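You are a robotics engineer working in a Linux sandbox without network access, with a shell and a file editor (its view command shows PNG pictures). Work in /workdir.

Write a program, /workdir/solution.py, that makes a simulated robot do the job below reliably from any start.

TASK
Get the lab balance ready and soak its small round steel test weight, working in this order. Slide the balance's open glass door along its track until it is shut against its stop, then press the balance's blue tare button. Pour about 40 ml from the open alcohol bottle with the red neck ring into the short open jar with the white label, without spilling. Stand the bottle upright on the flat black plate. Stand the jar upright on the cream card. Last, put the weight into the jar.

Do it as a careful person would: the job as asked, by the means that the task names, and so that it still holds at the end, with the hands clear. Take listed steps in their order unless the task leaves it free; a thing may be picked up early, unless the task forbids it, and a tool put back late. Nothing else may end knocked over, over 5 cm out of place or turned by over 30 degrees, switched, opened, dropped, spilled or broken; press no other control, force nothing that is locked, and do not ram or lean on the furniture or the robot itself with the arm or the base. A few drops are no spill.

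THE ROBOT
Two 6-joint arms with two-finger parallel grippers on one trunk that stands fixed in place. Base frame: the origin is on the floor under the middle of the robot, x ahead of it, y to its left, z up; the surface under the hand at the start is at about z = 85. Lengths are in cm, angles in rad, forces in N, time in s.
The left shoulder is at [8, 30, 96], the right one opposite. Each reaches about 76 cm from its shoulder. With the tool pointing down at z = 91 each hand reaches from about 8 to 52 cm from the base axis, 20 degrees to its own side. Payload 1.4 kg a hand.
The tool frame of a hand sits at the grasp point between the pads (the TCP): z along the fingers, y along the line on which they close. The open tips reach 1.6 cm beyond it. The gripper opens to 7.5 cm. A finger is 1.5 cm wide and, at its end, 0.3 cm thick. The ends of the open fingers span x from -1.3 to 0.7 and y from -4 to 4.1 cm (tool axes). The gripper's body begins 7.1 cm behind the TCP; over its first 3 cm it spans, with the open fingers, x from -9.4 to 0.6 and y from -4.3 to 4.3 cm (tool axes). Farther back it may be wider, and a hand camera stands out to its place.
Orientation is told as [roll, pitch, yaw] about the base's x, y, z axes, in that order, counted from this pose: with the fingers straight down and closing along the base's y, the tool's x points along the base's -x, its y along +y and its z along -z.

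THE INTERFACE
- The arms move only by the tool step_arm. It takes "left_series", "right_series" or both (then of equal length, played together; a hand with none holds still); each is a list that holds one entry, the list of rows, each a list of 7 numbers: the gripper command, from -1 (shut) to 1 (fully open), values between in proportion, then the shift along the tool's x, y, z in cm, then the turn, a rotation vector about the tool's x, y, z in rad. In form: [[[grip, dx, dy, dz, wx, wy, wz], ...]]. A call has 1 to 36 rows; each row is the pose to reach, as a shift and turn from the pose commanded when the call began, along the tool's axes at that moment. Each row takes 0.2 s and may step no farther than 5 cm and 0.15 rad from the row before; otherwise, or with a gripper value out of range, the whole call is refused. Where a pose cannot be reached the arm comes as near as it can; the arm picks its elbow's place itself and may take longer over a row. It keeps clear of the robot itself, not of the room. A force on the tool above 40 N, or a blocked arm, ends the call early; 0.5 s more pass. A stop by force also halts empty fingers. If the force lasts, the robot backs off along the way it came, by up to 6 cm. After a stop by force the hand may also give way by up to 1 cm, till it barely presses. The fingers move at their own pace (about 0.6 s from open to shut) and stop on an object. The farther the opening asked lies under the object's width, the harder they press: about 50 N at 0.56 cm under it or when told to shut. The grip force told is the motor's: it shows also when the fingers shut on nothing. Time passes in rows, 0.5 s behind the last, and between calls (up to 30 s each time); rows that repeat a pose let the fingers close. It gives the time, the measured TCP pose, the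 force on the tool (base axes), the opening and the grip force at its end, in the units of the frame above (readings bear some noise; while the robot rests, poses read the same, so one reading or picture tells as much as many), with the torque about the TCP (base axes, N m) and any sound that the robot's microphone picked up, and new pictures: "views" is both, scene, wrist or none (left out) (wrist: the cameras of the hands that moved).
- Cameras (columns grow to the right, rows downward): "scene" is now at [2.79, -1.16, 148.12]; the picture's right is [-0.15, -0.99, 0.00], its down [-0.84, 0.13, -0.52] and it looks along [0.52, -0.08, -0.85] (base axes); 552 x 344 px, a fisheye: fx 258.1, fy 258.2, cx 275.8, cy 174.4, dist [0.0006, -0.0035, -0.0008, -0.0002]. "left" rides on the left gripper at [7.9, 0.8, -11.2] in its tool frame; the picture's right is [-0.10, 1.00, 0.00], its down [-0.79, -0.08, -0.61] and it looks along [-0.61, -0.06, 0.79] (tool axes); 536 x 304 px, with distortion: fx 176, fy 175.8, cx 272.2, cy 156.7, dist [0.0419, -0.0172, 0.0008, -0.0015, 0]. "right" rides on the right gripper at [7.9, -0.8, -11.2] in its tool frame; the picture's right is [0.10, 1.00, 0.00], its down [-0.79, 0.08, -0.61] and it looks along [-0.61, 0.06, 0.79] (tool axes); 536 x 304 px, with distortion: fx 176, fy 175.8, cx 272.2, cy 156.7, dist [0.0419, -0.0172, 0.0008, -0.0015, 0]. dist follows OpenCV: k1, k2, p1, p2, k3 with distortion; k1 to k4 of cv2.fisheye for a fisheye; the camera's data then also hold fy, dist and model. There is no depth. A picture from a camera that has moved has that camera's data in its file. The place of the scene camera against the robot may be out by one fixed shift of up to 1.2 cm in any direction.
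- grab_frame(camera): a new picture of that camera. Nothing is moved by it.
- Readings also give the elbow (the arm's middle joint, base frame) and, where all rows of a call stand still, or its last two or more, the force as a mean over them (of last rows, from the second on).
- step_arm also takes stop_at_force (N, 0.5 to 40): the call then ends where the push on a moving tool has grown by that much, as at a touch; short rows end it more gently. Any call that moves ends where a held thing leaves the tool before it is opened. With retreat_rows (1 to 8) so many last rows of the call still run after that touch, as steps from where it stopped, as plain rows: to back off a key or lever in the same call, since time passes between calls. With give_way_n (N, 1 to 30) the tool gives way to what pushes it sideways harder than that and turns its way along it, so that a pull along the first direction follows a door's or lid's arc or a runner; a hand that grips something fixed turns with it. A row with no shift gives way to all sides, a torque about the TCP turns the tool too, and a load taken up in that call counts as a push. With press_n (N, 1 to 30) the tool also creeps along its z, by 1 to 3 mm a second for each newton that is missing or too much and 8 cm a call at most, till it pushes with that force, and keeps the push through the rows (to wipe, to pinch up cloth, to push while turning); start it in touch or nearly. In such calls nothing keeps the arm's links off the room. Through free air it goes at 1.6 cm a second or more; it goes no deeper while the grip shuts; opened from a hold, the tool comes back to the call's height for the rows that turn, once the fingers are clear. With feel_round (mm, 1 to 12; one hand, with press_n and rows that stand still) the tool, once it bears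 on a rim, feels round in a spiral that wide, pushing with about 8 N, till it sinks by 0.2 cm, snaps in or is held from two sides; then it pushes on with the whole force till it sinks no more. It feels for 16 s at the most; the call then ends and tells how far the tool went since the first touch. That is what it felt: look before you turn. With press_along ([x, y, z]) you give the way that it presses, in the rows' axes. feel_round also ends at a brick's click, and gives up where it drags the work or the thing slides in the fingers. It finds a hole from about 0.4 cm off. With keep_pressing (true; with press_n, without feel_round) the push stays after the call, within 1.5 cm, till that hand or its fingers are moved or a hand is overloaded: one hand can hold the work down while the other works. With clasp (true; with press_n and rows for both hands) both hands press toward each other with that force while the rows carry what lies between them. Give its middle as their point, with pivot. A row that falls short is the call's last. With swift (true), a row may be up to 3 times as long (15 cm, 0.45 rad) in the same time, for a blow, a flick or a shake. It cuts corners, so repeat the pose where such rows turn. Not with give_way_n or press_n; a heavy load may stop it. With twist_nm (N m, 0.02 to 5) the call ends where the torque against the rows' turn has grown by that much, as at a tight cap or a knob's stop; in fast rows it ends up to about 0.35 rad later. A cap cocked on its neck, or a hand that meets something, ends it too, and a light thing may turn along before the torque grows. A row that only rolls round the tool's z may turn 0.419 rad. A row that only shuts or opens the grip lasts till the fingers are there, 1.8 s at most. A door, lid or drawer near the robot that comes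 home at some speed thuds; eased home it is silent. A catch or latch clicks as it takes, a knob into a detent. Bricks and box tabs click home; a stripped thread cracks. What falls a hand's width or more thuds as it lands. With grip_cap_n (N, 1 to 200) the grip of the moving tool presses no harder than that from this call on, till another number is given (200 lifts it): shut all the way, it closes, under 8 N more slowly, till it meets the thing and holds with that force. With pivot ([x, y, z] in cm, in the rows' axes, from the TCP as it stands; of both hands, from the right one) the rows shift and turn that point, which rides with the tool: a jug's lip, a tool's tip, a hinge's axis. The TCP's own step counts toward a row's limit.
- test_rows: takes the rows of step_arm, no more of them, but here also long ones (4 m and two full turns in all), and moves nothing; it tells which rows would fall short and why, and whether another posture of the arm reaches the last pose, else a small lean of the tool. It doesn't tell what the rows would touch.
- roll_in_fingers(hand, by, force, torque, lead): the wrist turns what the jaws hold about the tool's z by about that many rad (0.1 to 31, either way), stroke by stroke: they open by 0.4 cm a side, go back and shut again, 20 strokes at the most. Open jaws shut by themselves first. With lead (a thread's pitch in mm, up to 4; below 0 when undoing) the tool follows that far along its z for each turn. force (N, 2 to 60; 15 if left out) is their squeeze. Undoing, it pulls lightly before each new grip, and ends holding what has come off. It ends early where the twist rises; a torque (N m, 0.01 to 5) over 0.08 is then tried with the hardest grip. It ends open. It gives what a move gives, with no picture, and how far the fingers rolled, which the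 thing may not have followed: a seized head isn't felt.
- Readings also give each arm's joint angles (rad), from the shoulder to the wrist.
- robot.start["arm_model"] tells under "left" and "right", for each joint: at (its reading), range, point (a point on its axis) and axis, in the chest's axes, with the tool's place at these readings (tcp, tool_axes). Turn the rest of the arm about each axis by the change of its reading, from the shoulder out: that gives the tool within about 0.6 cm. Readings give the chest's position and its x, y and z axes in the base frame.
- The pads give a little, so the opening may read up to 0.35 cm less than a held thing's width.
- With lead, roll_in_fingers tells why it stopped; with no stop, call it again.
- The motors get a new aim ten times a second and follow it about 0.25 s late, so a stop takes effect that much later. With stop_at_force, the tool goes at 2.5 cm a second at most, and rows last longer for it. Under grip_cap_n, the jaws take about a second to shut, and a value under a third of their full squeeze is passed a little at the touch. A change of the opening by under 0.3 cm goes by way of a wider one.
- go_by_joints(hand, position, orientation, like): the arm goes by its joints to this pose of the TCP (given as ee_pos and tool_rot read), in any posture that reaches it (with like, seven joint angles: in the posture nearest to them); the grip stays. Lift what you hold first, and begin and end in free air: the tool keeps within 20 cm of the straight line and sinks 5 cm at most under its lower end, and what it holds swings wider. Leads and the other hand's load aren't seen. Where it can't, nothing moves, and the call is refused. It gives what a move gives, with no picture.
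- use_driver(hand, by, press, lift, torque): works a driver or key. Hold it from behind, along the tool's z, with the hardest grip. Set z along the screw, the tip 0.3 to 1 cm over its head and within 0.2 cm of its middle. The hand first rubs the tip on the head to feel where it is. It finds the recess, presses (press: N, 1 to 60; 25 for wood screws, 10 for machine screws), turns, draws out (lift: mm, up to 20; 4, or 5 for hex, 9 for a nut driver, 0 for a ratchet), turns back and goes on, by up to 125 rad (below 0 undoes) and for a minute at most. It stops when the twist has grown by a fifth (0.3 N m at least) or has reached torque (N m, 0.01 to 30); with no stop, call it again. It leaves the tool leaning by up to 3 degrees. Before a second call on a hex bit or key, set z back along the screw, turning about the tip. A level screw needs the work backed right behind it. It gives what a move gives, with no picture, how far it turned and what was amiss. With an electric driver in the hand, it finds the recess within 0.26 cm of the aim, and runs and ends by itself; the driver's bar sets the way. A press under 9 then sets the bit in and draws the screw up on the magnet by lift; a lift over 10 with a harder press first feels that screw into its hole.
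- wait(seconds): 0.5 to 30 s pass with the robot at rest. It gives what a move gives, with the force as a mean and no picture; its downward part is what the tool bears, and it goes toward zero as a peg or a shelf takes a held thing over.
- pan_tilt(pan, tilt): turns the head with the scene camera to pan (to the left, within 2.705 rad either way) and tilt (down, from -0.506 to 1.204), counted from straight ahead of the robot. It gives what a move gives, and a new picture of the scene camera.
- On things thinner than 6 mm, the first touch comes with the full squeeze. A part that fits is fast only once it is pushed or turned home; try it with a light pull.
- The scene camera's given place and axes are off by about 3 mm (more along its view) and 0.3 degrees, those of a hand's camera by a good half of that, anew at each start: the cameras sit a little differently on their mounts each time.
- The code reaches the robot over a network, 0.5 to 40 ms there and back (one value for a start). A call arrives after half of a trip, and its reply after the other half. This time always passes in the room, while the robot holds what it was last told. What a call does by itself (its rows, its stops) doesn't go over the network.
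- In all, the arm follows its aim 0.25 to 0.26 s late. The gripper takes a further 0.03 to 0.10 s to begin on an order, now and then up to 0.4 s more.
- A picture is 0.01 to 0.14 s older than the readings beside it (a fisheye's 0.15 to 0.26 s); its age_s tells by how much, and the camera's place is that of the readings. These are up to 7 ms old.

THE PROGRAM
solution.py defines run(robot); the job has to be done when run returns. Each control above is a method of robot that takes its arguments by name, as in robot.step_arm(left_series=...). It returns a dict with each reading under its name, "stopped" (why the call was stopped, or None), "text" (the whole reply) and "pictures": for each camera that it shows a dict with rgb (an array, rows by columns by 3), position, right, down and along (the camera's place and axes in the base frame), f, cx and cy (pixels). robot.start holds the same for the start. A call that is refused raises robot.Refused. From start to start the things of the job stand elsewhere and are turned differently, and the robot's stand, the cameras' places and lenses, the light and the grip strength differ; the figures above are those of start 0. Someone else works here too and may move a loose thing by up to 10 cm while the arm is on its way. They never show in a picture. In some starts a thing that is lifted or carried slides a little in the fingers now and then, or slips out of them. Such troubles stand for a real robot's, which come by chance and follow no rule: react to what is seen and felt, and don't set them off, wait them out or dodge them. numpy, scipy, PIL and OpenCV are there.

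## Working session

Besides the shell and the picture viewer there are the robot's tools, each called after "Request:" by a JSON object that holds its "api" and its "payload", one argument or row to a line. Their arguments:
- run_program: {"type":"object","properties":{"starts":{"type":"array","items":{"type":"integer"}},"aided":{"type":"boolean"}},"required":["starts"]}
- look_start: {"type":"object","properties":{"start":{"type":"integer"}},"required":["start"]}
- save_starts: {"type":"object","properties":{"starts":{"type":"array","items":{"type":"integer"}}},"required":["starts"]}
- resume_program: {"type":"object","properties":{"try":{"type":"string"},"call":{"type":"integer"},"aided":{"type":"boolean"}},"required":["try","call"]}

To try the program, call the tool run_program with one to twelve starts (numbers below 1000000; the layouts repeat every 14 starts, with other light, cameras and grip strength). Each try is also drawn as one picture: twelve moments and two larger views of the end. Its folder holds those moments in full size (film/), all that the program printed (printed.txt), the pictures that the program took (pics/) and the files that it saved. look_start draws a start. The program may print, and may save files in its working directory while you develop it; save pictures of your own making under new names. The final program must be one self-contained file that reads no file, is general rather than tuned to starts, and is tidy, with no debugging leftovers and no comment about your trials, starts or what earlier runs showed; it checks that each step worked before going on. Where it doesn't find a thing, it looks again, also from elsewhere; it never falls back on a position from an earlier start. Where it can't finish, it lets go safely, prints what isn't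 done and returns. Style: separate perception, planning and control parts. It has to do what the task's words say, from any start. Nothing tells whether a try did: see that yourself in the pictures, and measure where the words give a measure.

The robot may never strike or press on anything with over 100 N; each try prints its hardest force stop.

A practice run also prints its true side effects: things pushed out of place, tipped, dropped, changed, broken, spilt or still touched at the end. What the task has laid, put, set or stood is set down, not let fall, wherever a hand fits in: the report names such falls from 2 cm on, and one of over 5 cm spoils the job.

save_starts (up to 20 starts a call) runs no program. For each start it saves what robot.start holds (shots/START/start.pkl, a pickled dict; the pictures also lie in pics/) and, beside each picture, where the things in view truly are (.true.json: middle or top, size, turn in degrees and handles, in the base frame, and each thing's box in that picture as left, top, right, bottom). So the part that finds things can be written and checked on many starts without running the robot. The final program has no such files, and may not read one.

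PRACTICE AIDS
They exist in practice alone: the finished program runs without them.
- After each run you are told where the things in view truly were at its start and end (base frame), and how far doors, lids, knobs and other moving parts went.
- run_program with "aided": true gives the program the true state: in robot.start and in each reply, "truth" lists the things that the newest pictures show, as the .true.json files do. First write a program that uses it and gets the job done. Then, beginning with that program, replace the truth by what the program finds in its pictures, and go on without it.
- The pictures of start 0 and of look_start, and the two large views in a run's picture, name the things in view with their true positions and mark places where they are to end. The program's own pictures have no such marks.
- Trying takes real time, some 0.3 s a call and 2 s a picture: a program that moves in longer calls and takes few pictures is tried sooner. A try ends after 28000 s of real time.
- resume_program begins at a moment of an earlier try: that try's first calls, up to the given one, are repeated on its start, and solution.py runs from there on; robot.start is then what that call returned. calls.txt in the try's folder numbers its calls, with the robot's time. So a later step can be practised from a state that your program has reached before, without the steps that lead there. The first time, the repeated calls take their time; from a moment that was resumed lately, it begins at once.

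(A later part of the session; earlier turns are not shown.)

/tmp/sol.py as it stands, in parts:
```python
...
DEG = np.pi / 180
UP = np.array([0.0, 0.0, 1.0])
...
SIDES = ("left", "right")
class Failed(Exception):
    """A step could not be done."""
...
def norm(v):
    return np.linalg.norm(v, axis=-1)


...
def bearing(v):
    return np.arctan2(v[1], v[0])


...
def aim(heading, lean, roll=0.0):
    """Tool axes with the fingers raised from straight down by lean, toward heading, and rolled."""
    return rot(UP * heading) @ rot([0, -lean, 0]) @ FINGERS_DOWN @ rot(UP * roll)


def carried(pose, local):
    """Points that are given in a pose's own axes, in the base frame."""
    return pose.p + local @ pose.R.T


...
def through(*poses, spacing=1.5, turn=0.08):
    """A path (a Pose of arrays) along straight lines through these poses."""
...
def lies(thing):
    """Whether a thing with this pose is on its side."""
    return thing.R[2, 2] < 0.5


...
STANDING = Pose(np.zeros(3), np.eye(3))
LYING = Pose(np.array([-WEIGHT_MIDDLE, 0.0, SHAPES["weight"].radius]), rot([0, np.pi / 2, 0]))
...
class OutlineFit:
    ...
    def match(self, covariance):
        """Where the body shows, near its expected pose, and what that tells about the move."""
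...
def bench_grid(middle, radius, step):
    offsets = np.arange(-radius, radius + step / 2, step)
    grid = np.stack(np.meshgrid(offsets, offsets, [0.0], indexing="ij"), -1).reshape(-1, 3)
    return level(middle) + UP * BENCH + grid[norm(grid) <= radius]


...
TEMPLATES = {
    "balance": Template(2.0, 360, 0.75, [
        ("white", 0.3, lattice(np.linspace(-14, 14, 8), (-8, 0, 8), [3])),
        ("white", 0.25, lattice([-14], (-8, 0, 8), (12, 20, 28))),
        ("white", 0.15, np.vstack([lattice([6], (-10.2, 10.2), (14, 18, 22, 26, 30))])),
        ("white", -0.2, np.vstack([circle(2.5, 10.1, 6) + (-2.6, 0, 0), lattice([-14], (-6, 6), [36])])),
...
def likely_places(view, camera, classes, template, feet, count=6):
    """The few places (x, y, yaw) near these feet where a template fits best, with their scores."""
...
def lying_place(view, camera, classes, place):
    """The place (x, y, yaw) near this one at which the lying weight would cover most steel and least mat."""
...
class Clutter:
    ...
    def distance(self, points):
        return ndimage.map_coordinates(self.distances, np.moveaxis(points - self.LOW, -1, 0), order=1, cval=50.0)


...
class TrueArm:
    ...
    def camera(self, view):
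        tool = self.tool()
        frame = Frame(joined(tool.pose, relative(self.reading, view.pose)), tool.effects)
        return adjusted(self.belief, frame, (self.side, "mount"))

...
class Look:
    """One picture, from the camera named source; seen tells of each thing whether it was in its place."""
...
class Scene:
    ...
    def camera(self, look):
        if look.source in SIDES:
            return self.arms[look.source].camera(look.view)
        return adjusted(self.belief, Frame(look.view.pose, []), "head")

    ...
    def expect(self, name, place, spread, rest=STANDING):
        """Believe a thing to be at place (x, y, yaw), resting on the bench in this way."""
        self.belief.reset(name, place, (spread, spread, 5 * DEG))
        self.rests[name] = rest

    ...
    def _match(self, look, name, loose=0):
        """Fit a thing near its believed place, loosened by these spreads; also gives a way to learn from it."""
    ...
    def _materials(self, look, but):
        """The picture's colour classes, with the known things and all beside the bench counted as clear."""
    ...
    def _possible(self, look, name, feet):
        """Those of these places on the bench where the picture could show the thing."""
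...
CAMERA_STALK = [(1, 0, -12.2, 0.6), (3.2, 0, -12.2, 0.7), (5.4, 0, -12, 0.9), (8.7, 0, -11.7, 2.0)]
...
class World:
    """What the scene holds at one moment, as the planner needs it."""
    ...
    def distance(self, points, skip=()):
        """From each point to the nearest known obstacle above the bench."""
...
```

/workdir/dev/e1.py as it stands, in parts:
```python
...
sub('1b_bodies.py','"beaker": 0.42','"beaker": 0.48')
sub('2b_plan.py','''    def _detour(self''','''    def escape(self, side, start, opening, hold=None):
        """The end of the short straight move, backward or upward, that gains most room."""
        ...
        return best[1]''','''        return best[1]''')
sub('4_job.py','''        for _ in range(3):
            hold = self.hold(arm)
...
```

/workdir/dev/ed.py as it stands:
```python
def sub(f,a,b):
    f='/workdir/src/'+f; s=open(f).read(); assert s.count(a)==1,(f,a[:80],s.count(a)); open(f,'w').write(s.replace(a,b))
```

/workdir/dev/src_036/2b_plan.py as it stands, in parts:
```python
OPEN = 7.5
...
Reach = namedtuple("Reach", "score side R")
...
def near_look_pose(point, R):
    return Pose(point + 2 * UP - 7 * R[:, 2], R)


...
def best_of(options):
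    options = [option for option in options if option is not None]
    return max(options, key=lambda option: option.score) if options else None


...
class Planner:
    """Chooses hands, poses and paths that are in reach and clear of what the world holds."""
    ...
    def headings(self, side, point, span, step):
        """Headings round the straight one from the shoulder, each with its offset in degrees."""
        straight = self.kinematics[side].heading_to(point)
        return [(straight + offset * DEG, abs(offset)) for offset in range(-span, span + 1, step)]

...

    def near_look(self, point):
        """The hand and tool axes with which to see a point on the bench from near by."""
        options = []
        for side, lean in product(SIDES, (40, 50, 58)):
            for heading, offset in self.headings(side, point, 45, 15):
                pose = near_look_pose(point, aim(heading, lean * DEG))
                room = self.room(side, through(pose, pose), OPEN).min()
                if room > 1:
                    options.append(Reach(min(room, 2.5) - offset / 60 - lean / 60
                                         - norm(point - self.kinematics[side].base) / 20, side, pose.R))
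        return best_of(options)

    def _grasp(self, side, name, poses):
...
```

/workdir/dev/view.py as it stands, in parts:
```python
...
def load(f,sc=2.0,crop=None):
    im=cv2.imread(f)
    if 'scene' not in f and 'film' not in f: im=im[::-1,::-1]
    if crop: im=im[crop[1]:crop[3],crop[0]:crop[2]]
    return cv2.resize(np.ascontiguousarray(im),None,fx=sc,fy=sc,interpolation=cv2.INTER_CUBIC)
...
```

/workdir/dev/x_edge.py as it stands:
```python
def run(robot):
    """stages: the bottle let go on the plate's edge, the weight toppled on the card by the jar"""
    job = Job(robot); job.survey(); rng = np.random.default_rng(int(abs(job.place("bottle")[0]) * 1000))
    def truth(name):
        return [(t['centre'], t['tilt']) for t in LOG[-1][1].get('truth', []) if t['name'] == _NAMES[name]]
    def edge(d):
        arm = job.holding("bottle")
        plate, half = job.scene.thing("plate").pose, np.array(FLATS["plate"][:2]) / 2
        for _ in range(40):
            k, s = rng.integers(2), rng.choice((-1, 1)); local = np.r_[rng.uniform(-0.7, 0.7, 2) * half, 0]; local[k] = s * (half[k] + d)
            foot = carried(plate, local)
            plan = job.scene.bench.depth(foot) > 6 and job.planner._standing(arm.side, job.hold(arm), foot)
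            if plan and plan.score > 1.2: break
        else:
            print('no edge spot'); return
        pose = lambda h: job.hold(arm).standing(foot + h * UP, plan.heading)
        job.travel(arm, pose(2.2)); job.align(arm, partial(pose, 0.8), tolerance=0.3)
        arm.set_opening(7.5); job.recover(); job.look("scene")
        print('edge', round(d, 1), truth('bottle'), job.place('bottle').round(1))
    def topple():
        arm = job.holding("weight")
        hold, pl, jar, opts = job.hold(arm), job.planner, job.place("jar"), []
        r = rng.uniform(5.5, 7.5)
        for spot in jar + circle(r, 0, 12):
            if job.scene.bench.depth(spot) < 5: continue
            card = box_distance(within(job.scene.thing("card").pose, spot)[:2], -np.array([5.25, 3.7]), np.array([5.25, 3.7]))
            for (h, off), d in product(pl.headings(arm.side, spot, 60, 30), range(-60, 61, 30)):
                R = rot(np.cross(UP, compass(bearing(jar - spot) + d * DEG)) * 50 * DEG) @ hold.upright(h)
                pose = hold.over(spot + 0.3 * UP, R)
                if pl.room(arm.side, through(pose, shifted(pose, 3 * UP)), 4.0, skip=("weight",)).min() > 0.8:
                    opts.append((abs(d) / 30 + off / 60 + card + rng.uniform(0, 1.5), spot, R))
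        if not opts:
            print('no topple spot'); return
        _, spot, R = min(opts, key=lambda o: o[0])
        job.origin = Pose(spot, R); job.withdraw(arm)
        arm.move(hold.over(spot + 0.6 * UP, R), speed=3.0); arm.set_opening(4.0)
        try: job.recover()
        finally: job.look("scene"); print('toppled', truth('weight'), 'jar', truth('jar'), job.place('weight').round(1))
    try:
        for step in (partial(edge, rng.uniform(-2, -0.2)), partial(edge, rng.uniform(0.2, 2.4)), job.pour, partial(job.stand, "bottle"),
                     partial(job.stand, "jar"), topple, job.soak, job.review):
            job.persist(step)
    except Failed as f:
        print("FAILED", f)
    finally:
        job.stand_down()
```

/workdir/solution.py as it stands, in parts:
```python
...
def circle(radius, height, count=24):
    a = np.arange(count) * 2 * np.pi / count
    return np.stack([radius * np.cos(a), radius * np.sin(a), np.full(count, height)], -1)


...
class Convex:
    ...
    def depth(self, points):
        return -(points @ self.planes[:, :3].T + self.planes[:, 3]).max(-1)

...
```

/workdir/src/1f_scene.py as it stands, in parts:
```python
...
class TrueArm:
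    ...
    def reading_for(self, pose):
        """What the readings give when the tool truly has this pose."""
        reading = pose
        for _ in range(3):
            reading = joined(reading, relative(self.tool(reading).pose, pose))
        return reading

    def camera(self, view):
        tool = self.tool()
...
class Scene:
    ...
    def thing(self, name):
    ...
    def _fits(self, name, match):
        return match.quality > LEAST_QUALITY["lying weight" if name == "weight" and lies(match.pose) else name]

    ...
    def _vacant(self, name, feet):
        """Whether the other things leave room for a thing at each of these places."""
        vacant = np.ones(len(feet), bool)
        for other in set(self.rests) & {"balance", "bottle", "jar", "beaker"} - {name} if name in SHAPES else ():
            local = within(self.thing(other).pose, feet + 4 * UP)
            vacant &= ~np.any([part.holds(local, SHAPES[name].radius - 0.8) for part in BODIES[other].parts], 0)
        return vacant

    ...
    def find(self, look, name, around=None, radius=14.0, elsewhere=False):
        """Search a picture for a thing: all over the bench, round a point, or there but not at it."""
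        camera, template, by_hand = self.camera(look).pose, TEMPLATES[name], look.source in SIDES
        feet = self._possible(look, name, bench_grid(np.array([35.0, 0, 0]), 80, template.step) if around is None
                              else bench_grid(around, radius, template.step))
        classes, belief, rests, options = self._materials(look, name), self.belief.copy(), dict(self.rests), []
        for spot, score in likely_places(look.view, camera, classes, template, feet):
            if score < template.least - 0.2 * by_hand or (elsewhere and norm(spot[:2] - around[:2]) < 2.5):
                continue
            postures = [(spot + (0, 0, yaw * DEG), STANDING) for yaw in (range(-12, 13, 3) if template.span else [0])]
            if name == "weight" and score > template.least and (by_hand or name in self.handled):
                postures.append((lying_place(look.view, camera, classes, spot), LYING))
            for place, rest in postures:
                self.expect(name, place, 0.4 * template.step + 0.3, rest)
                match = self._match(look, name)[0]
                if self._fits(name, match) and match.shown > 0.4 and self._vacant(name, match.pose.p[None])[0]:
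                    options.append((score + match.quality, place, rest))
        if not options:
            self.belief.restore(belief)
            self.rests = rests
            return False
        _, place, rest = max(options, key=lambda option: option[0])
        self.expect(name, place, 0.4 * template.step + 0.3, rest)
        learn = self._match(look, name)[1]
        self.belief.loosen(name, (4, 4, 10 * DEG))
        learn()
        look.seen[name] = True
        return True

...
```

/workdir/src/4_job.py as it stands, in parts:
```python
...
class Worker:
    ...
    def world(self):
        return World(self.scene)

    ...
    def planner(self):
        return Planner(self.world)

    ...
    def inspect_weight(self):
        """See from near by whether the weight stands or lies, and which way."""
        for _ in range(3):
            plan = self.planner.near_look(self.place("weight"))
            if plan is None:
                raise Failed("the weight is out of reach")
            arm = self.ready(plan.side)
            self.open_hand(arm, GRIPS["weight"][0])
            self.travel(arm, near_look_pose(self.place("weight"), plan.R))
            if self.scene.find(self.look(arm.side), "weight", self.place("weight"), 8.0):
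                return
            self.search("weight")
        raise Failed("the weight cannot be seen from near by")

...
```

```bash
cd /workdir/dev; export MALLOC_TRIM_THRESHOLD_=1000000000 MALLOC_MMAP_THRESHOLD_=1000000000; cat > t17.py <<'EOF'
from rp import *
for run,i,sc,k,p,t,around in pickle.load(open('/tmp/near.pkl','rb')):
    if t is None: print(run,i,'no truth'); continue
    look=Look(k,p); cam=sc.camera(look).pose; cl=sc._materials(look,'weight'); T=TEMPLATES['weight']
    feet=sc._possible(look,'weight',bench_grid(np.array(around),8,T.step)); s='%s %d tilt %d:'%(run,i,t['tilt'])
    for spot,score in likely_places(look.view,cam,cl,T,feet)[:3]:
        if score<0.62: continue
        s+='  [d%.1f s%.2f'%(norm(spot[:2]-t['centre'][:2]),score)
        for place,rest in ((spot,STANDING),(lying_place(look.view,cam,cl,spot),LYING)):
            sc.expect('weight',place,0.5,rest); m=sc._match(look,'weight')[0]; s+=' %.2f'%m.quality+('' if m.shown>0.4 else 'h')
        s+=']'
    print(s)
EOF
time python t17.py
```

```text
016_start3 19 tilt 0:  [d0.6 s1.02 0.93 0.73]  [d1.7 s0.71 0.89 0.65]  [d2.7 s0.75 0.32 0.70]
018_start9 34 tilt 90:  [d0.5 s1.05 0.43 0.50]  [d7.1 s0.65 0.32 0.24]
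018_start9 38 tilt 90:  [d0.2 s1.04 0.40 0.38]  [d7.2 s0.65 0.18 0.26]
018_start9 43 tilt 90:  [d0.2 s0.92 0.51 0.59]  [d8.0 s0.64 0.00h 0.00h]  [d6.1 s0.68 0.00h 0.00h]
019_start11 39 tilt 90:  [d0.9 s0.82 0.29 0.69]  [d2.8 s0.75 0.37 0.40]  [d9.4 s0.63 0.00h 0.00h]
019_start11 60 tilt 0:  [d0.4 s0.96 0.90 0.58]  [d2.6 s0.87 0.47 0.70]  [d4.9 s0.71 0.30 0.49]
019_start11 84 tilt 90:  [d0.5 s0.77 0.40 0.75]  [d1.8 s0.68 0.38 0.58]
019_start11 88 tilt 90:  [d0.6 s0.91 0.39 0.82]  [d2.0 s0.67 0.32 0.72]
019_start11 124 tilt 90:  [d0.7 s0.90 0.38 0.68]  [d1.3 s0.70 0.35 0.44]  [d9.3 s0.65 0.53h 0.00h]
019_start11 148 tilt 0:  [d0.5 s0.93 0.92 0.53]  [d2.4 s0.90 0.34 0.63]  [d4.9 s0.70 0.29 0.41]
019_start11 172 tilt 90:  [d0.3 s0.94 0.50 0.45]  [d1.6 s0.70 0.41 0.75]  [d6.9 s0.64 0.32 0.32]
019_start11 196 tilt 0:  [d0.2 s1.00 0.89 0.48]  [d1.8 s0.93 0.90 0.65]  [d6.2 s0.67 0.16 0.36]
019_start11 217 tilt 90:  [d0.6 s1.03 0.43 0.77]  [d2.7 s0.72 0.37 0.69]  [d1.3 s0.73 0.34 0.52]
019_start11 237 tilt 0:  [d0.4 s1.02 0.92 0.70]  [d2.2 s0.85 0.40 0.74]  [d1.8 s0.65 0.72 0.53]
019_start3 36 tilt 90:  [d1.2 s0.97 0.34 0.67]  [d1.8 s0.76 0.30 0.67]
019_start3 57 tilt 0:  [d3.1 s0.89 0.34 0.64]  [d1.1 s0.77 0.92 0.61]  [d5.1 s0.73 0.35 0.38]
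019_start3 79 tilt 90:  [d0.9 s0.87 0.32 0.81]  [d2.2 s0.72 0.30 0.51]  [d2.9 s0.68 0.21 0.36]
019_start3 106 tilt 0:  [d0.7 s0.98 0.91 0.73]  [d3.3 s0.89 0.36 0.72]  [d1.2 s0.74 0.90 0.65]
019_start3 125 tilt 90:  [d0.6 s0.91 0.43 0.73]  [d2.1 s0.73 0.24 0.56]  [d1.9 s0.69 0.27 0.58]
019_start3 149 tilt 0:  [d2.8 s0.90 0.29 0.72]  [d0.3 s0.90 0.92 0.46]  [d4.7 s0.74 0.28 0.52]
019_start3 171 tilt 90:  [d0.4 s1.06 0.56 0.88]  [d1.3 s0.94 0.33 0.88]
019_start3 197 tilt 0:  [d3.3 s0.84 0.41 0.39]  [d0.5 s0.81 0.92 0.62]  [d5.1 s0.70 0.35 0.44]
020_start1 173 tilt 0:  [d0.3 s1.02 0.92 0.57]  [d1.6 s0.92 0.93 0.56]  [d5.2 s0.70 0.38 0.42]
020_start11 177 tilt 0:  [d3.1 s0.96 0.38 0.42]  [d0.4 s0.65 0.88 0.46]  [d5.1 s0.70 0.33 0.41]
020_start14 141 tilt 0:  [d0.3 s0.99 0.90 0.70]  [d2.7 s0.92 0.29 0.69]  [d4.7 s0.72 0.30 0.41]
020_start14 161 tilt 90:  [d0.3 s0.93 0.53 0.76]  [d2.0 s0.78 0.32 0.47]
020_start14 189 tilt 0:  [d0.5 s0.98 0.90 0.53]  [d3.1 s0.86 0.43 0.70]  [d1.5 s0.73 0.90 0.54]
021_start41 134 tilt 0:  [d3.4 s0.93 0.30 0.42]  [d1.2 s0.87 0.80 0.67]  [d5.4 s0.76 0.30 0.41]
024_start17 30 tilt 0:  [d1.8 s1.02 0.84 0.76]  [d0.5 s0.88 0.82 0.78]  [d2.9 s0.67 0.29 0.38]
024_start17 52 tilt 90:  [d0.3 s1.01 0.25 0.67]  [d1.5 s0.75 0.23 0.52]
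024_start17 86 tilt 0:  [d3.7 s0.85 0.31 0.72]  [d1.8 s0.72 0.88 0.72]  [d5.7 s0.69 0.32 0.38]
024_start17 112 tilt 90:  [d0.9 s0.86 0.37 0.40]  [d1.5 s0.76 0.31 0.50]  [d2.9 s0.63 0.23 0.41]
024_start17 142 tilt 90:  [d0.6 s1.05 0.27 0.61]  [d1.4 s0.73 0.31 0.51]
024_start17 182 tilt 0:  [d3.6 s0.81 0.31 0.66]  [d0.5 s0.68 0.88 0.52]  [d5.8 s0.63 0.37 0.41]
024_start17 238 tilt 90:  [d0.7 s1.06 0.43 0.71]  [d1.3 s0.77 0.39 0.72]  [d3.8 s0.68 0.24 0.39]
024_start17 262 tilt 0:  [d3.8 s0.92 0.38 0.36]  [d2.0 s0.77 0.86 0.45]  [d6.0 s0.72 0.36 0.35]
024_start23 33 tilt 90:  [d1.0 s0.97 0.34 0.54]  [d1.9 s0.71 0.21 0.53]  [d2.2 s0.72 0.29 0.49]
024_start23 62 tilt 0:  [d3.2 s0.82 0.31 0.68]  [d1.2 s0.71 0.93 0.58]  [d8.1 s0.62 0.00h 0.00h]
024_start23 80 tilt 90:  [d0.3 s0.93 0.35 0.83]  [d2.2 s0.71 0.30 0.51]  [d9.3 s0.65 0.21 0.20]
024_start23 113 tilt 0:  [d3.4 s0.92 0.33 0.38]  [d1.4 s0.74 0.89 0.49]  [d5.4 s0.71 0.38 0.37]
024_start23 138 tilt 90:  [d0.6 s1.07 0.39 0.40]  [d2.6 s0.68 0.34 0.47]
024_start23 159 tilt 0:  [d1.5 s0.94 0.92 0.48]  [d3.3 s0.82 0.28 0.67]  [d1.9 s0.73 0.56 0.53]
027_start1 234 tilt 0:  [d3.3 s0.92 0.36 0.69]  [d0.6 s0.92 0.87 0.72]  [d1.3 s0.74 0.81 0.59]
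027_start12 245 tilt 0:  [d3.4 s0.91 0.17 0.49]  [d1.2 s0.83 0.86 0.62]  [d5.7 s0.72 0.31 0.28]
027_start12 270 tilt 0:  [d0.4 s0.65 0.72 0.74]
027_start4 221 tilt 0:  [d1.2 s0.89 0.84 0.57]  [d3.2 s0.86 0.30 0.70]  [d2.1 s0.66 0.44 0.56]
030_start5 237 tilt 0:  [d0.9 s0.99 0.89 0.54]  [d2.8 s0.92 0.37 0.69]  [d4.9 s0.70 0.33 0.58]
030_start8 282 tilt 0:  [d0.8 s1.08 0.87 0.73]  [d3.1 s0.93 0.32 0.72]  [d1.2 s0.83 0.86 0.62]
035_start109 222 tilt 0:  [d3.3 s0.87 0.36 0.50]  [d0.2 s0.68 0.89 0.56]  [d5.1 s0.69 0.35 0.44]
037_start154 193 tilt 0:  [d3.0 s0.88 0.27 0.41]  [d0.3 s0.65 0.87 0.56]  [d5.1 s0.70 0.34 0.43]
038_start0 242 tilt 90:  [d1.0 s0.89 0.34 0.87]  [d2.9 s0.68 0.29 0.61]  [d1.4 s0.63 0.47 0.49]
038_start0 265 tilt 0:  [d3.3 s0.92 0.34 0.39]  [d1.2 s0.80 0.86 0.47]  [d8.5 s0.66 0.00h 0.32]
038_start1 233 tilt 90:  [d1.3 s0.89 0.27 0.78]  [d0.6 s0.86 0.35 0.75]  [d3.5 s0.67 0.24 0.76]
038_start1 255 tilt 0:  [d3.3 s0.88 0.29 0.30]  [d5.3 s0.72 0.36 0.33]  [d0.4 s0.71 0.82 0.57]
038_start11 231 tilt 90:  [d0.2 s0.82 0.44 0.56]
038_start11 264 tilt 90:  [d1.1 s0.90 0.33 0.88]  [d0.8 s0.73 0.51 0.69]
038_start11 292 tilt 0:  [d3.1 s0.91 0.23 0.51]  [d0.2 s0.74 0.90 0.53]  [d5.1 s0.73 0.39 0.31]
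038_start13 252 tilt 0:  [d0.8 s0.91 0.64 0.50]  [d4.3 s0.90 0.26 0.52]  [d0.9 s0.82 0.59 0.51]
038_start13 285 tilt 0:  [d3.4 s0.89 0.28 0.31]  [d5.6 s0.75 0.25 0.25]  [d1.5 s0.68 0.89 0.50]
038_start13 292 tilt 0:
038_start13 296 tilt 0:  [d3.0 s0.96 0.30 0.61]
038_start13 328 tilt 90:  [d0.5 s0.84 0.44 0.57]  [d2.2 s0.69 0.27 0.46]
038_start13 356 tilt 0:  [d1.1 s0.80 0.87 0.64]  [d3.2 s0.75 0.30 0.64]
038_start2 223 tilt 90:  [d1.0 s0.78 0.26 0.71]  [d4.2 s0.71 0.38 0.49]  [d3.9 s0.65 0.21 0.56]
038_start2 227 tilt 90:  [d0.8 s0.82 0.26 0.67]  [d4.3 s0.71 0.49 0.46]  [d1.5 s0.76 0.30 0.64]
038_start2 259 tilt 90:  [d0.7 s0.97 0.26 0.70]  [d2.2 s0.64 0.38 0.43]
038_start2 284 tilt 0:  [d1.3 s0.94 0.83 0.55]  [d3.5 s0.92 0.35 0.68]  [d0.7 s0.85 0.83 0.57]
038_start3 243 tilt 90:  [d0.7 s0.92 0.36 0.72]  [d0.9 s0.87 0.41 0.54]
038_start3 274 tilt 90:  [d0.8 s0.91 0.48 0.67]  [d2.9 s0.70 0.21 0.61]  [d7.9 s0.62 0.60h 0.36]
038_start3 295 tilt 90:  [d0.6 s1.02 0.41 0.55]  [d1.5 s0.75 0.37 0.53]  [d2.3 s0.64 0.26 0.36]
038_start3 316 tilt 0:  [d0.6 s0.90 0.90 0.71]  [d2.8 s0.89 0.27 0.72]  [d5.0 s0.70 0.43 0.40]
038_start4 244 tilt 90:  [d7.3 s0.75 0.31 0.32]  [d7.0 s0.68 0.00h 0.00h]  [d4.7 s0.64 0.00h 0.00h]
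038_start4 248 tilt 90:  [d7.4 s0.69 0.53 0.00h]  [d2.7 s0.64 0.00h 0.00h]  [d1.1 s0.63 0.00h 0.00h]
038_start4 252 tilt 90:  [d7.3 s0.73 0.35 0.26]  [d6.8 s0.65 0.00h 0.00h]  [d4.7 s0.65 0.00h 0.00h]
038_start5 265 tilt 90:  [d1.0 s0.81 0.42 0.70]  [d6.6 s0.67 0.32 0.00h]
038_start5 288 tilt 0:  [d0.4 s0.91 0.85 0.56]  [d3.5 s0.91 0.34 0.44]
038_start7 221 tilt 90:  [d0.7 s0.72 0.37 0.55]  [d5.9 s0.67 0.00h 0.18]
038_start7 225 tilt 90:  [d0.5 s0.74 0.41 0.48]
038_start7 229 tilt 90:  [d0.6 s0.72 0.36 0.52]  [d5.7 s0.63 0.39 0.43]
038_start8 240 tilt 1:  [d1.1 s1.00 0.85 0.64]  [d1.2 s0.96 0.80 0.52]  [d4.5 s0.85 0.30 0.55]
038_start9 191 tilt 90:  [d0.6 s0.87 0.38 0.79]  [d1.5 s0.70 0.54 0.52]  [d2.5 s0.67 0.31 0.62]
038_start9 211 tilt 0:  [d0.8 s0.92 0.88 0.72]  [d2.9 s0.85 0.30 0.69]  [d1.2 s0.78 0.87 0.55]
real	0m58.230s
user	0m57.473s
sys	0m0.692s
```

```bash
cd /workdir; cp -r src dev/src_038; cat > /tmp/e.py <<'EOF'
import sys; sys.path.insert(0,'/workdir/dev')
from ed import sub
sub('1f_scene.py','''            if name == "weight" and score > template.least and (by_hand or name in self.handled):
''','''            if name == "weight" and (by_hand or name in self.handled):
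''')
sub('1f_scene.py','''                if self._fits(name, match) and match.shown > 0.4 and self._vacant(name, match.pose.p[None])[0]:
                    options.append((score + match.quality, place, rest))
''','''                # Many a blob is somewhat like the lying weight, so that needs more proof.
                proof = score + match.quality - 0.15 * (rest is LYING)
                if (self._fits(name, match) and match.shown > 0.4 and (rest is STANDING or proof > 1.05)
                        and self._vacant(name, match.pose.p[None])[0]):
                    options.append((proof, place, rest))
''')
sub('2b_plan.py','''    def near_look(self, point):
        """The hand and tool axes with which to see a point on the bench from near by."""
        options = []
        for side, lean in product(SIDES, (40, 50, 58)):
            for heading, offset in self.headings(side, point, 45, 15):
                pose = near_look_pose(point, aim(heading, lean * DEG))
                room = self.room(side, through(pose, pose), OPEN).min()
                if room > 1:
                    options.append(Reach(min(room, 2.5) - offset / 60 - lean / 60
                                         - norm(point - self.kinematics[side].base) / 20, side, pose.R))
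        return best_of(options)
''','''    def near_look(self, tried):
        """The hand and tool axes with which to see the weight from near by, if possible unlike those tried."""
        point, options = self.world.things["weight"].p, []
        for side, lean in product(SIDES, (30, 40, 50, 58)):
            for heading, offset in self.headings(side, point, 60, 15):
                pose = near_look_pose(point, aim(heading, lean * DEG))
                room = self.room(side, through(pose, pose), OPEN).min()
                if room > 1:
                    sight = np.linspace(carried(pose, np.array(CAMERA_STALK[-1][:3])), point + UP, 20)
                    clear = self.world.distance(sight, ("weight",)).min()
                    alike = sum(pose.R[:, 2] @ plan.R[:, 2] > 0.95 for plan in tried)
                    options.append(Reach(min(room, 2.5) + min(clear, 2) - 2 * alike - offset / 60 - abs(lean - 40) / 60
                                         - norm(point - self.kinematics[side].base) / 20, side, pose.R))
        return best_of(options)
''')
sub('4_job.py','''        for _ in range(3):
            plan = self.planner.near_look(self.place("weight"))
            if plan is None:
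                raise Failed("the weight is out of reach")
''','''        tried = []
        for _ in range(4):
            plan = self.planner.near_look(tried)
            if plan is None:
                raise Failed("the weight is out of reach")
            tried.append(plan)
''')
sub('4_job.py','self.place("weight"), 8.0)','self.place("weight"), 10.0)')
EOF
python /tmp/e.py; cd dev; export MALLOC_TRIM_THRESHOLD_=1000000000 MALLOC_MMAP_THRESHOLD_=1000000000; grep -n "^LYING\|^STANDING" ../src/*; cat > t18.py <<'EOF'
from rp import *
bad=0
for run,i,sc,k,p,t,around in pickle.load(open('/tmp/near.pkl','rb')):
    if t is None: continue
    look=Look(k,p); ok=sc.find(look,'weight',np.array(around),10.0); w=sc.thing('weight').pose
    e=norm((w.p+1.7*w.R[:,2])[:2]-t['centre'][:2]); good=ok and lies(w)==(t['tilt']>45) and e<0.9
    if not good: print(run,i,'tilt',t['tilt'],ok,lies(w),'err %.1f'%e)
    if run in('038_start4','038_start7') or not good:
        sc.expect('weight',np.r_[t['centre'][:2],0],.3); pl=Planner(World(sc)); tr=[]
        for _ in range(3):
            q=pl.near_look(tr); tr.append(q); print('    ',q.side,'%.1f head %.0f lean %.0f'%(q.score,bearing(q.R[:,2])/DEG,np.arccos(-q.R[2,2])/DEG))
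EOF
time python t18.py
```

```text
../src/1b_bodies.py:123:STANDING = Pose(np.zeros(3), np.eye(3))
../src/1b_bodies.py:124:LYING = Pose(np.array([-WEIGHT_MIDDLE, 0.0, SHAPES["weight"].radius]), rot([0, np.pi / 2, 0]))
024_start17 112 tilt 90 True True err 1.4
     left 2.4 head -1 lean 40
     left 1.9 head -31 lean 40
     left 1.9 head 29 lean 40
024_start17 182 tilt 0 True False err 0.9
     left 2.4 head 1 lean 40
     left 1.9 head -29 lean 40
     left 1.9 head 31 lean 40
038_start13 292 tilt 0 False True err 16.1
     right 1.4 head 8 lean 40
     right 0.9 head -22 lean 40
     right 0.9 head 38 lean 40
038_start13 296 tilt 0 True True err 0.1
     right 1.4 head 8 lean 40
     right 0.9 head -22 lean 40
     right 0.9 head 38 lean 40
038_start13 328 tilt 90 True True err 0.9
     right 2.1 head 5 lean 40
     right 1.6 head -25 lean 40
     right 1.5 head -10 lean 58
038_start2 223 tilt 90 True True err 1.1
     left 1.6 head -31 lean 40
     left 1.3 head -61 lean 40
     left 1.2 head -46 lean 58
038_start2 227 tilt 90 True True err 1.1
     left 1.6 head -31 lean 40
     left 1.3 head -61 lean 40
     left 1.2 head -46 lean 58
038_start3 274 tilt 90 True True err 0.9
     left 2.3 head -19 lean 40
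     left 1.8 head -49 lean 40
     left 1.8 head 11 lean 40
038_start4 244 tilt 90 False True err 0.9
     left -2.8 head -28 lean 30
     left -4.8 head -28 lean 30
     left -6.8 head -28 lean 30
038_start4 248 tilt 90 False True err 0.2
     left -2.8 head -28 lean 30
     left -4.8 head -28 lean 30
     left -6.8 head -28 lean 30
038_start4 252 tilt 90 False True err 0.2
     left -2.8 head -28 lean 30
     left -4.8 head -28 lean 30
     left -6.8 head -28 lean 30
     left 1.5 head -40 lean 40
     right 1.3 head -3 lean 50
     left 1.0 head -70 lean 40
     left 1.5 head -40 lean 40
     right 1.3 head -3 lean 50
     left 1.0 head -70 lean 40
     left 1.5 head -40 lean 40
     right 1.3 head -3 lean 50
     left 1.0 head -70 lean 40
real	1m37.944s
user	1m37.241s
sys	0m0.648s
```

```bash
cd /workdir; python - <<'EOF'
s=open('dev/x_edge.py').read()
a=s.index('    def edge(d):'); b=s.index('    def topple():')
s=s[:a]+s[b:]
s=s.replace('''(partial(edge, rng.uniform(-2, -0.2)), partial(edge, rng.uniform(0.2, 2.4)), job.pour, partial(job.stand, "bottle"),
                     partial(job.stand, "jar"), topple, job.soak, job.review)''','''(partial(job.stand, "bottle"), partial(job.stand, "jar"), topple, topple, job.soak, job.review)''')
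s=s.replace('''        r = rng.uniform(5.5, 7.5)
        for spot in jar + circle(r, 0, 12):
            if job.scene.bench.depth(spot) < 5: continue
''','''        r = rng.uniform(6, 9)
        for spot in jar + circle(r, 0, 16):
            if job.scene.bench.depth(spot) < 5 or norm(spot - arm.kinematics.base) > norm(jar - arm.kinematics.base) + 2: continue
''').replace('+ card + rng.uniform(0, 1.5)','+ 0.3 * card + rng.uniform(0, 2)').replace('* 1000))','* 1000) + 5)')
open('dev/x_top2.py','w').write(s)
EOF
./build.sh dev dev/x_top2.py 2>&1 | tail -3; cat build.sh; tail -32 solution.py
```

```text
2608 solution.py
#!/bin/bash
# build.sh [dev [extra.py]] : concatenates src into solution.py
cd /workdir; cat $(ls src/*.py | sort) > solution.py
if [ "$1" = dev ]; then [ -n "$2" ] && cat "$2" >> solution.py; cat dev/logwrap.py >> solution.py; fi
python3 -c "import solution" && wc -l solution.py; rm -rf __pycache__
    return r
Scene.find = _f
def _wrap(cls, name, show):
    old = getattr(cls, name)
    def _w(self, *a, **k):
        r = old(self, *a, **k); show(self, r, *a); return r
    setattr(cls, name, _w)
_wrap(Worker, 'align', lambda s, r, arm, goal, *a: say('  align', r, arm.pose.p - goal().p, rotvec(arm.pose.R @ goal().R.T) / DEG))
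_wrap(Worker, 'recover', lambda *a: print('recovered'))
_wrap(Planner, 'take', lambda s, g, name, *a: g and say('  TAKE', name, g.side, g.score, 'head', bearing(g.pose.R[:, 2]) / DEG, 'lean', np.arccos(-g.pose.R[2, 2]) / DEG))
_wrap(Worker, 'inspect_weight', lambda s, r: (say('  INSPECT', lies(s.scene.thing('weight').pose), s.scene.belief['weight'] / (1, 1, DEG), [(t['centre'], t['yaw'], t['tilt']) for t in LOG[-1][1].get('truth', []) if t['name'] == 'test weight']), print(TXT[-1])))
_wrap(Planner, 'door', lambda s, g: g and say('  DOOR', g.side, g.score, (bearing(g.R[:, 2]) - s.world.balance.yaw) / DEG + 90, np.arccos(-g.R[2, 2]) / DEG))
_wrap(Planner, 'button', lambda s, g: g and say('  BUTTON', g.side, g.score, bearing(g.R[:, 2]) / DEG, np.arccos(-g.R[2, 2]) / DEG, np.arcsin(g.R[2, 1]) / DEG))
_wrap(Job, '_pour_out', lambda s, r, arm, g, h: (say('  POUR', r, g.score, g.heading / DEG, bearing(g.way) / DEG, g.lift, 'tilt', s._tilt() / DEG), print(TXT[-1])))
_wrap(Job, '_push_door', lambda s, r, *a: (say('  door', r), r or print(TXT[-1])))
_wrap(Job, '_press_button', lambda s, r, *a: (say('  press', r), r or print(TXT[-1])))
_persist = Worker.persist
def _p(self, step):
    try: return _persist(self, step)
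    except Failed: raise
    except Exception: print(_tb.format_exc()[-1000:]); raise
Worker.persist = _p
_run = run
def run(robot):
    LOG.clear(); TXT.clear(); EVENTS.clear(); LOG.append(('start', _pack(robot.start), None)); t = _time.process_time()
    try:
        _run(robot)
    except Exception:
        print(_tb.format_exc()[-1200:])
    finally:
        print('calls', len(LOG) - 1, 'pics', sum(len(r['pictures']) for _, r, _ in LOG), 'cpu %.0f' % (_time.process_time() - t))
        LOG[0][1]['events'] = EVENTS; _pickle.dump(LOG, open('log.pkl', 'wb')); open('log.txt', 'w').write('\n'.join(TXT) + '\n')
```

Request:
{"api": "run_program", "payload": {
  "starts": [0,1,2,3,4,5,6,7,8,9,11,12],
  "aided": true
}}

```text
start 0: the program ran to its end; ended at 505 s after 278 calls; force stops 0; side effects: none; picture: runs/039_start0/film.png
truly, at the start (base frame, cm): lab balance side door middle [70.1, 0.9, 104.2], slid to 10.8 (shut 0.0, open 10.8); alcohol bottle middle [55.9, -15.9, 91.4], turned 14.0 degrees; nozzle tip jar middle [49.6, 17.3, 89.4], turned -38.0 degrees; black shim plate middle [48.3, -8.5, 85.1], turned -114.0 degrees; lot card middle [45.3, 6.9, 85.0], turned -70.0 degrees; test weight middle [43.1, 34.9, 86.8], turned 108.0 degrees; lab beaker middle [56.0, -25.0, 89.7], turned -90.0 degrees; nozzle tip middle [50.0, -46.0, 86.5], turned -90.0 degrees; sponge middle [61.0, -41.0, 86.6]; curing box cord middle [70.8, 44.4, 85.8]; lid middle [75.0, -25.0, 85.8], turned -90.0 degrees; curing box plug middle [75.8, 40.0, 90.2], turned -90.0 degrees; balance pan middle [73.6, 15.2, 94.3], turned -150.0 degrees; lab balance middle [72.3, 17.5, 100.5], turned -150.0 degrees; degreaser spray bottle middle [77.0, -47.0, 96.2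], turned 110.0 degrees; pre-inked stamp middle [50.0, 70.0, 88.7], turned -90.0 degrees
truly, at the end (base frame, cm): lab balance side door middle [70.1, 0.9, 104.2], slid to 10.8 (shut 0.0, open 10.8); lab balance tare button middle [62.4, 22.6, 91.1], slid to -0.0 (shut 0.0, open 0.2); alcohol bottle middle [48.3, -8.9, 91.7], turned 30.0 degrees; nozzle tip jar middle [45.3, 6.9, 89.4], turned -52.0 degrees; black shim plate middle [48.3, -8.5, 85.1], turned -114.0 degrees; lot card middle [45.3, 6.9, 85.0], turned -70.0 degrees; test weight middle [45.0, 6.8, 87.2], turned -150.0 degrees; nozzle tip middle [50.0, -46.0, 86.5], turned -90.0 degrees; nozzle tip middle [50.0, -43.0, 86.5], turned -90.0 degrees; nozzle tip middle [50.0, -40.0, 86.5], turned -90.0 degrees; nozzle tip middle [50.0, -37.0, 86.5], turned -90.0 degrees; pre-inked stamp middle [50.0, 70.0, 88.7], turned -90.0 degrees
truly, parts that move: lab balance side door slides from 0 (shut) to 108 (open) mm: 108 at the start, 108 to 108 on the way, 108 at the end; white print button slides from 0 (shut) to 4 (open) mm: -0 at the start, -0 to -0 on the way, -0 at the end; lab balance tare button slides from 0 (shut) to 2 (open) mm: -0 at the start, -0 to -0 on the way, -0 at the end; printer power switch turns from 0 (shut) to 90 (open) degrees: 90 at the start, 90 to 90 on the way, 90 at the end; curing box drawer slides from 0 (shut) to 160 (open) mm: 0 at the start, 0 to 0 on the way, 0 at the end
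104   find weight scene True [50.24 14.83 85.  ] [47.51 16.08 85.  ] 0.0 [0.66 1.  ]
recovered
toppled [([47.5, 16.2, 86.2], 90)] jar [([45.2, 6.9, 89.4], 0)] [47.5 16.1 85. ]
107   INSPECT True [48.29 15.97  3.06] [([47.5, 16.2, 86.2], 94.0, 90)]
142   find weight left True [47.62 23.49 86.2 ] [46.65 21.15 86.2 ] 1.2 [0.62 1.  ]
142   INSPECT True [47.23 22.54 67.6 ] [([47.3, 23.0, 86.2], -26.0, 90)]
167   INSPECT False [45.91 27.61 -0.22] [([45.7, 27.9, 86.8], -114.0, 0)]
186   find weight scene True [49.46 12.37 85.  ] [47.4 11.2 85. ] 0.0 [0.77 1.  ]
recovered
toppled [([47.2, 11.7, 86.2], 89)] jar [([45.2, 6.9, 89.4], 0)] [47.4 11.2 85. ]
189   find weight left True [47.4 11.2 85. ] [48.9  12.46 86.2 ] 1.2 [0.67 1.  ]
189   INSPECT True [ 47.73  11.52 218.65] [([47.2, 11.7, 86.2], 121.0, 89)]
218   INSPECT True [ 49.24  15.29 143.56] [([48.8, 15.7, 86.2], 56.0, 90)]
243   INSPECT False [47.37 17.76 -1.51] [([47.2, 18.1, 86.8], -136.0, 0)]
calls 278 pics 102 cpu 140

start 1: the program ran to its end; ended at 209 s after 128 calls; force stops 0; side effects: none; picture: runs/039_start1/film.png
truly, at the start (base frame, cm): lab balance side door middle [75.1, -4.1, 104.2], slid to 10.8 (shut 0.0, open 10.8); alcohol bottle middle [66.4, -15.8, 91.4], turned 99.0 degrees; nozzle tip jar middle [58.0, 14.0, 89.4], turned -90.0 degrees; black shim plate middle [51.9, -16.8, 85.1], turned -112.0 degrees; lot card middle [48.7, 9.3, 85.0], turned -80.0 degrees; test weight middle [50.7, 29.8, 86.8], turned -45.0 degrees; lab beaker middle [61.0, -30.0, 89.7], turned -90.0 degrees; nozzle tip middle [55.0, -48.0, 86.5], turned -90.0 degrees; nozzle tip middle [55.0, -51.0, 86.5], turned -90.0 degrees; sponge middle [66.0, -46.0, 86.6]; curing box cord middle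 [75.8, 39.4, 85.8]; pre-inked stamp middle [55.0, 65.0, 88.7], turned -90.0 degrees; curing box plug middle [80.8, 35.0, 90.2], turned -90.0 degrees; lid middle [80.0, -30.0, 85.8], turned -90.0 degrees; balance pan middle [78.6, 10.2, 94.3], turned -150.0 degrees
truly, at the end (base frame, cm): lab balance side door middle [75.1, -4.1, 104.2], slid to 10.8 (shut 0.0, open 10.8); lab balance tare button middle [67.4, 17.6, 91.1], slid to -0.0 (shut 0.0, open 0.2); alcohol bottle middle [52.1, -16.8, 91.7], turned 101.0 degrees; nozzle tip jar middle [48.7, 9.3, 89.4], turned -88.0 degrees; black shim plate middle [51.9, -16.8, 85.1], turned -112.0 degrees; lot card middle [48.7, 9.3, 85.0], turned -80.0 degrees; test weight middle [48.8, 9.2, 87.2], turned -70.0 degrees; nozzle tip middle [55.0, -51.0, 86.5], turned -90.0 degrees; nozzle tip middle [55.0, -48.0, 86.5], turned -90.0 degrees; nozzle tip middle [55.0, -45.0, 86.5], turned -90.0 degrees; nozzle tip middle [55.0, -42.0, 86.5], turned -90.0 degrees; pre-inked stamp middle [55.0, 65.0, 88.7], turned -90.0 degrees
truly, parts that move: lab balance side door slides from 0 (shut) to 108 (open) mm: 108 at the start, 108 to 108 on the way, 108 at the end; white print button slides from 0 (shut) to 4 (open) mm: -0 at the start, -0 to -0 on the way, -0 at the end; printer power switch turns from 0 (shut) to 90 (open) degrees: 90 at the start, 90 to 90 on the way, 90 at the end; lab balance tare button slides from 0 (shut) to 2 (open) mm: -0 at the start, -0 to -0 on the way, -0 at the end; purple start button slides from 0 (shut) to 4 (open) mm: -0 at the start, -0 to -0 on the way, -0 at the end; curing box drawer slides from 0 (shut) to 160 (open) mm: 0 at the start, 0 to 0 on the way, 0 at the end
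no topple spot
no topple spot
calls 128 pics 54 cpu 60

start 2: the program ran to its end; ended at 560 s after 307 calls; force stops 0; side effects: none; picture: runs/039_start2/film.png
truly, at the start (base frame, cm): lab balance side door middle [75.1, -9.1, 104.2], slid to 10.8 (shut 0.0, open 10.8); lab balance tare button middle [67.4, 12.6, 91.1], slid to -0.0 (shut 0.0, open 0.2); alcohol bottle middle [66.1, -24.0, 91.4], turned -95.0 degrees; nozzle tip jar middle [51.5, 14.0, 89.4], turned -101.0 degrees; black shim plate middle [56.1, -25.7, 85.1], turned -171.0 degrees; lot card middle [50.4, -4.1, 85.0], turned 5.0 degrees; test weight middle [53.5, 26.1, 86.8], turned -176.0 degrees; lab beaker middle [61.0, -35.0, 89.7], turned -90.0 degrees; nozzle tip middle [55.0, -50.0, 86.5], turned -90.0 degrees; nozzle tip middle [55.0, -53.0, 86.5], turned -90.0 degrees; nozzle tip middle [55.0, -56.0, 86.5], turned -90.0 degrees; sponge middle [66.0, -51.0, 86.6]; pre-inked stamp middle [55.0, 60.0, 88.7], turned -90.0 degrees; curing box cord middle [75.8, 34.4, 85.8]; curing box plug middle [80.8, 30.0, 90.2], turned -90.0 degrees; lid middle [80.0, -35.0, 85.8], turned -90.0 degrees
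truly, at the end (base frame, cm): lab balance side door middle [75.1, -9.1, 104.2], slid to 10.8 (shut 0.0, open 10.8); lab balance tare button middle [67.4, 12.6, 91.1], slid to -0.0 (shut 0.0, open 0.2); alcohol bottle middle [56.5, -25.8, 91.7], turned -71.0 degrees; nozzle tip jar middle [50.3, -4.0, 89.4], turned -120.0 degrees; black shim plate middle [56.1, -25.7, 85.1], turned -171.0 degrees; lot card middle [50.4, -4.1, 85.0], turned 5.0 degrees; test weight middle [50.5, -4.2, 87.2], turned -105.0 degrees; nozzle tip middle [55.0, -50.0, 86.5], turned -90.0 degrees; nozzle tip middle [55.0, -53.0, 86.5], turned -90.0 degrees; nozzle tip middle [55.0, -47.0, 86.5], turned -90.0 degrees; pre-inked stamp middle [55.0, 60.0, 88.7], turned -90.0 degrees
truly, parts that move: lab balance side door slides from 0 (shut) to 108 (open) mm: 108 at the start, 108 to 108 on the way, 108 at the end; lab balance tare button slides from 0 (shut) to 2 (open) mm: -0 at the start, -0 to -0 on the way, -0 at the end; white print button slides from 0 (shut) to 4 (open) mm: -0 at the start, -0 to -0 on the way, -0 at the end; printer power switch turns from 0 (shut) to 90 (open) degrees: 90 at the start, 90 to 90 on the way, 90 at the end; curing box drawer slides from 0 (shut) to 160 (open) mm: 0 at the start, 0 to 0 on the way, 0 at the end; purple start button slides from 0 (shut) to 4 (open) mm: -0 at the start, -0 to -0 on the way, -0 at the end; curing time dial turns from 0 (shut) to 180 (open) degrees: 0 at the start, 0 to 0 on the way, 0 at the end
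123   find weight scene True [56.39  0.38 85.  ] [54.59  2.67 85.  ] 0.0 [0.75 1.  ]
recovered
toppled [([54.5, 2.8, 86.2], 90)] jar [([50.3, -4.0, 89.4], 0)] [54.6  2.7 85. ]
126   INSPECT True [ 55.45   2.57 343.19] [([54.5, 2.8, 86.2], -106.0, 90)]
159   find weight left True [53.66 10.82 86.2 ] [54.11  8.27 86.2 ] 1.2 [0.76 1.  ]
159   INSPECT True [ 53.83   9.75 100.53] [([53.7, 10.1, 86.2], -174.0, 90)]
recovered
180   INSPECT False [50.88 13.82  0.2 ] [([50.7, 13.9, 86.8], 69.0, 0)]
197   find weight scene True [54.94  3.4  85.  ] [52.61  3.53 85.  ] 0.0 [0.73 1.  ]
recovered
toppled [([52.2, 3.5, 86.2], 90)] jar [([50.3, -4.0, 89.4], 0)] [52.6  3.5 85. ]
200   find weight left True [52.55  3.54 85.  ] [51.51  3.44 86.2 ] 1.2 [0.54 1.  ]
200   INSPECT True [ 53.01   3.28 353.88] [([52.2, 3.5, 86.2], 90.0, 90)]
221   INSPECT True [ 50.72  16.17 297.62] [([51.4, 16.3, 86.2], -3.0, 90)]
236   find weight left True [50.03 17.2  86.2 ] [51.53 14.41 86.2 ] 1.2 [0.59 1.  ]
236   INSPECT True [ 51.17  15.86 103.8 ] [([51.0, 16.1, 86.2], -1.0, 90)]
261   INSPECT False [51.5  20.41  1.62] [([51.4, 20.3, 86.8], -79.0, 0)]
calls 307 pics 109 cpu 154

start 3: the program ran to its end; ended at 530 s after 290 calls; force stops 0; side effects: none; picture: runs/039_start3/film.png
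truly, at the start (base frame, cm): lab balance side door middle [70.1, 0.9, 104.2], slid to 10.8 (shut 0.0, open 10.8); alcohol bottle middle [48.9, -6.6, 91.4], turned 63.0 degrees; nozzle tip jar middle [45.5, 17.4, 89.4], turned -99.0 degrees; black shim plate middle [45.4, -20.8, 85.1], turned -138.0 degrees; lot card middle [45.1, 5.7, 85.0], turned 50.0 degrees; test weight middle [43.7, 37.2, 86.8], turned -104.0 degrees; lab beaker middle [56.0, -25.0, 89.7], turned -90.0 degrees; nozzle tip middle [50.0, -43.0, 86.5], turned -90.0 degrees; nozzle tip middle [50.0, -46.0, 86.5], turned -90.0 degrees; sponge middle [61.0, -41.0, 86.6]; curing box cord middle [70.8, 44.4, 85.8]; lid middle [75.0, -25.0, 85.8], turned -90.0 degrees; curing box plug middle [75.8, 40.0, 90.2], turned -90.0 degrees; balance pan middle [73.6, 15.2, 94.3], turned -150.0 degrees; lab balance middle [72.3, 17.5, 100.5], turned -150.0 degrees; degreaser spray bottle middle [77.0, -47.0, 96.2], turned 110.0 degrees
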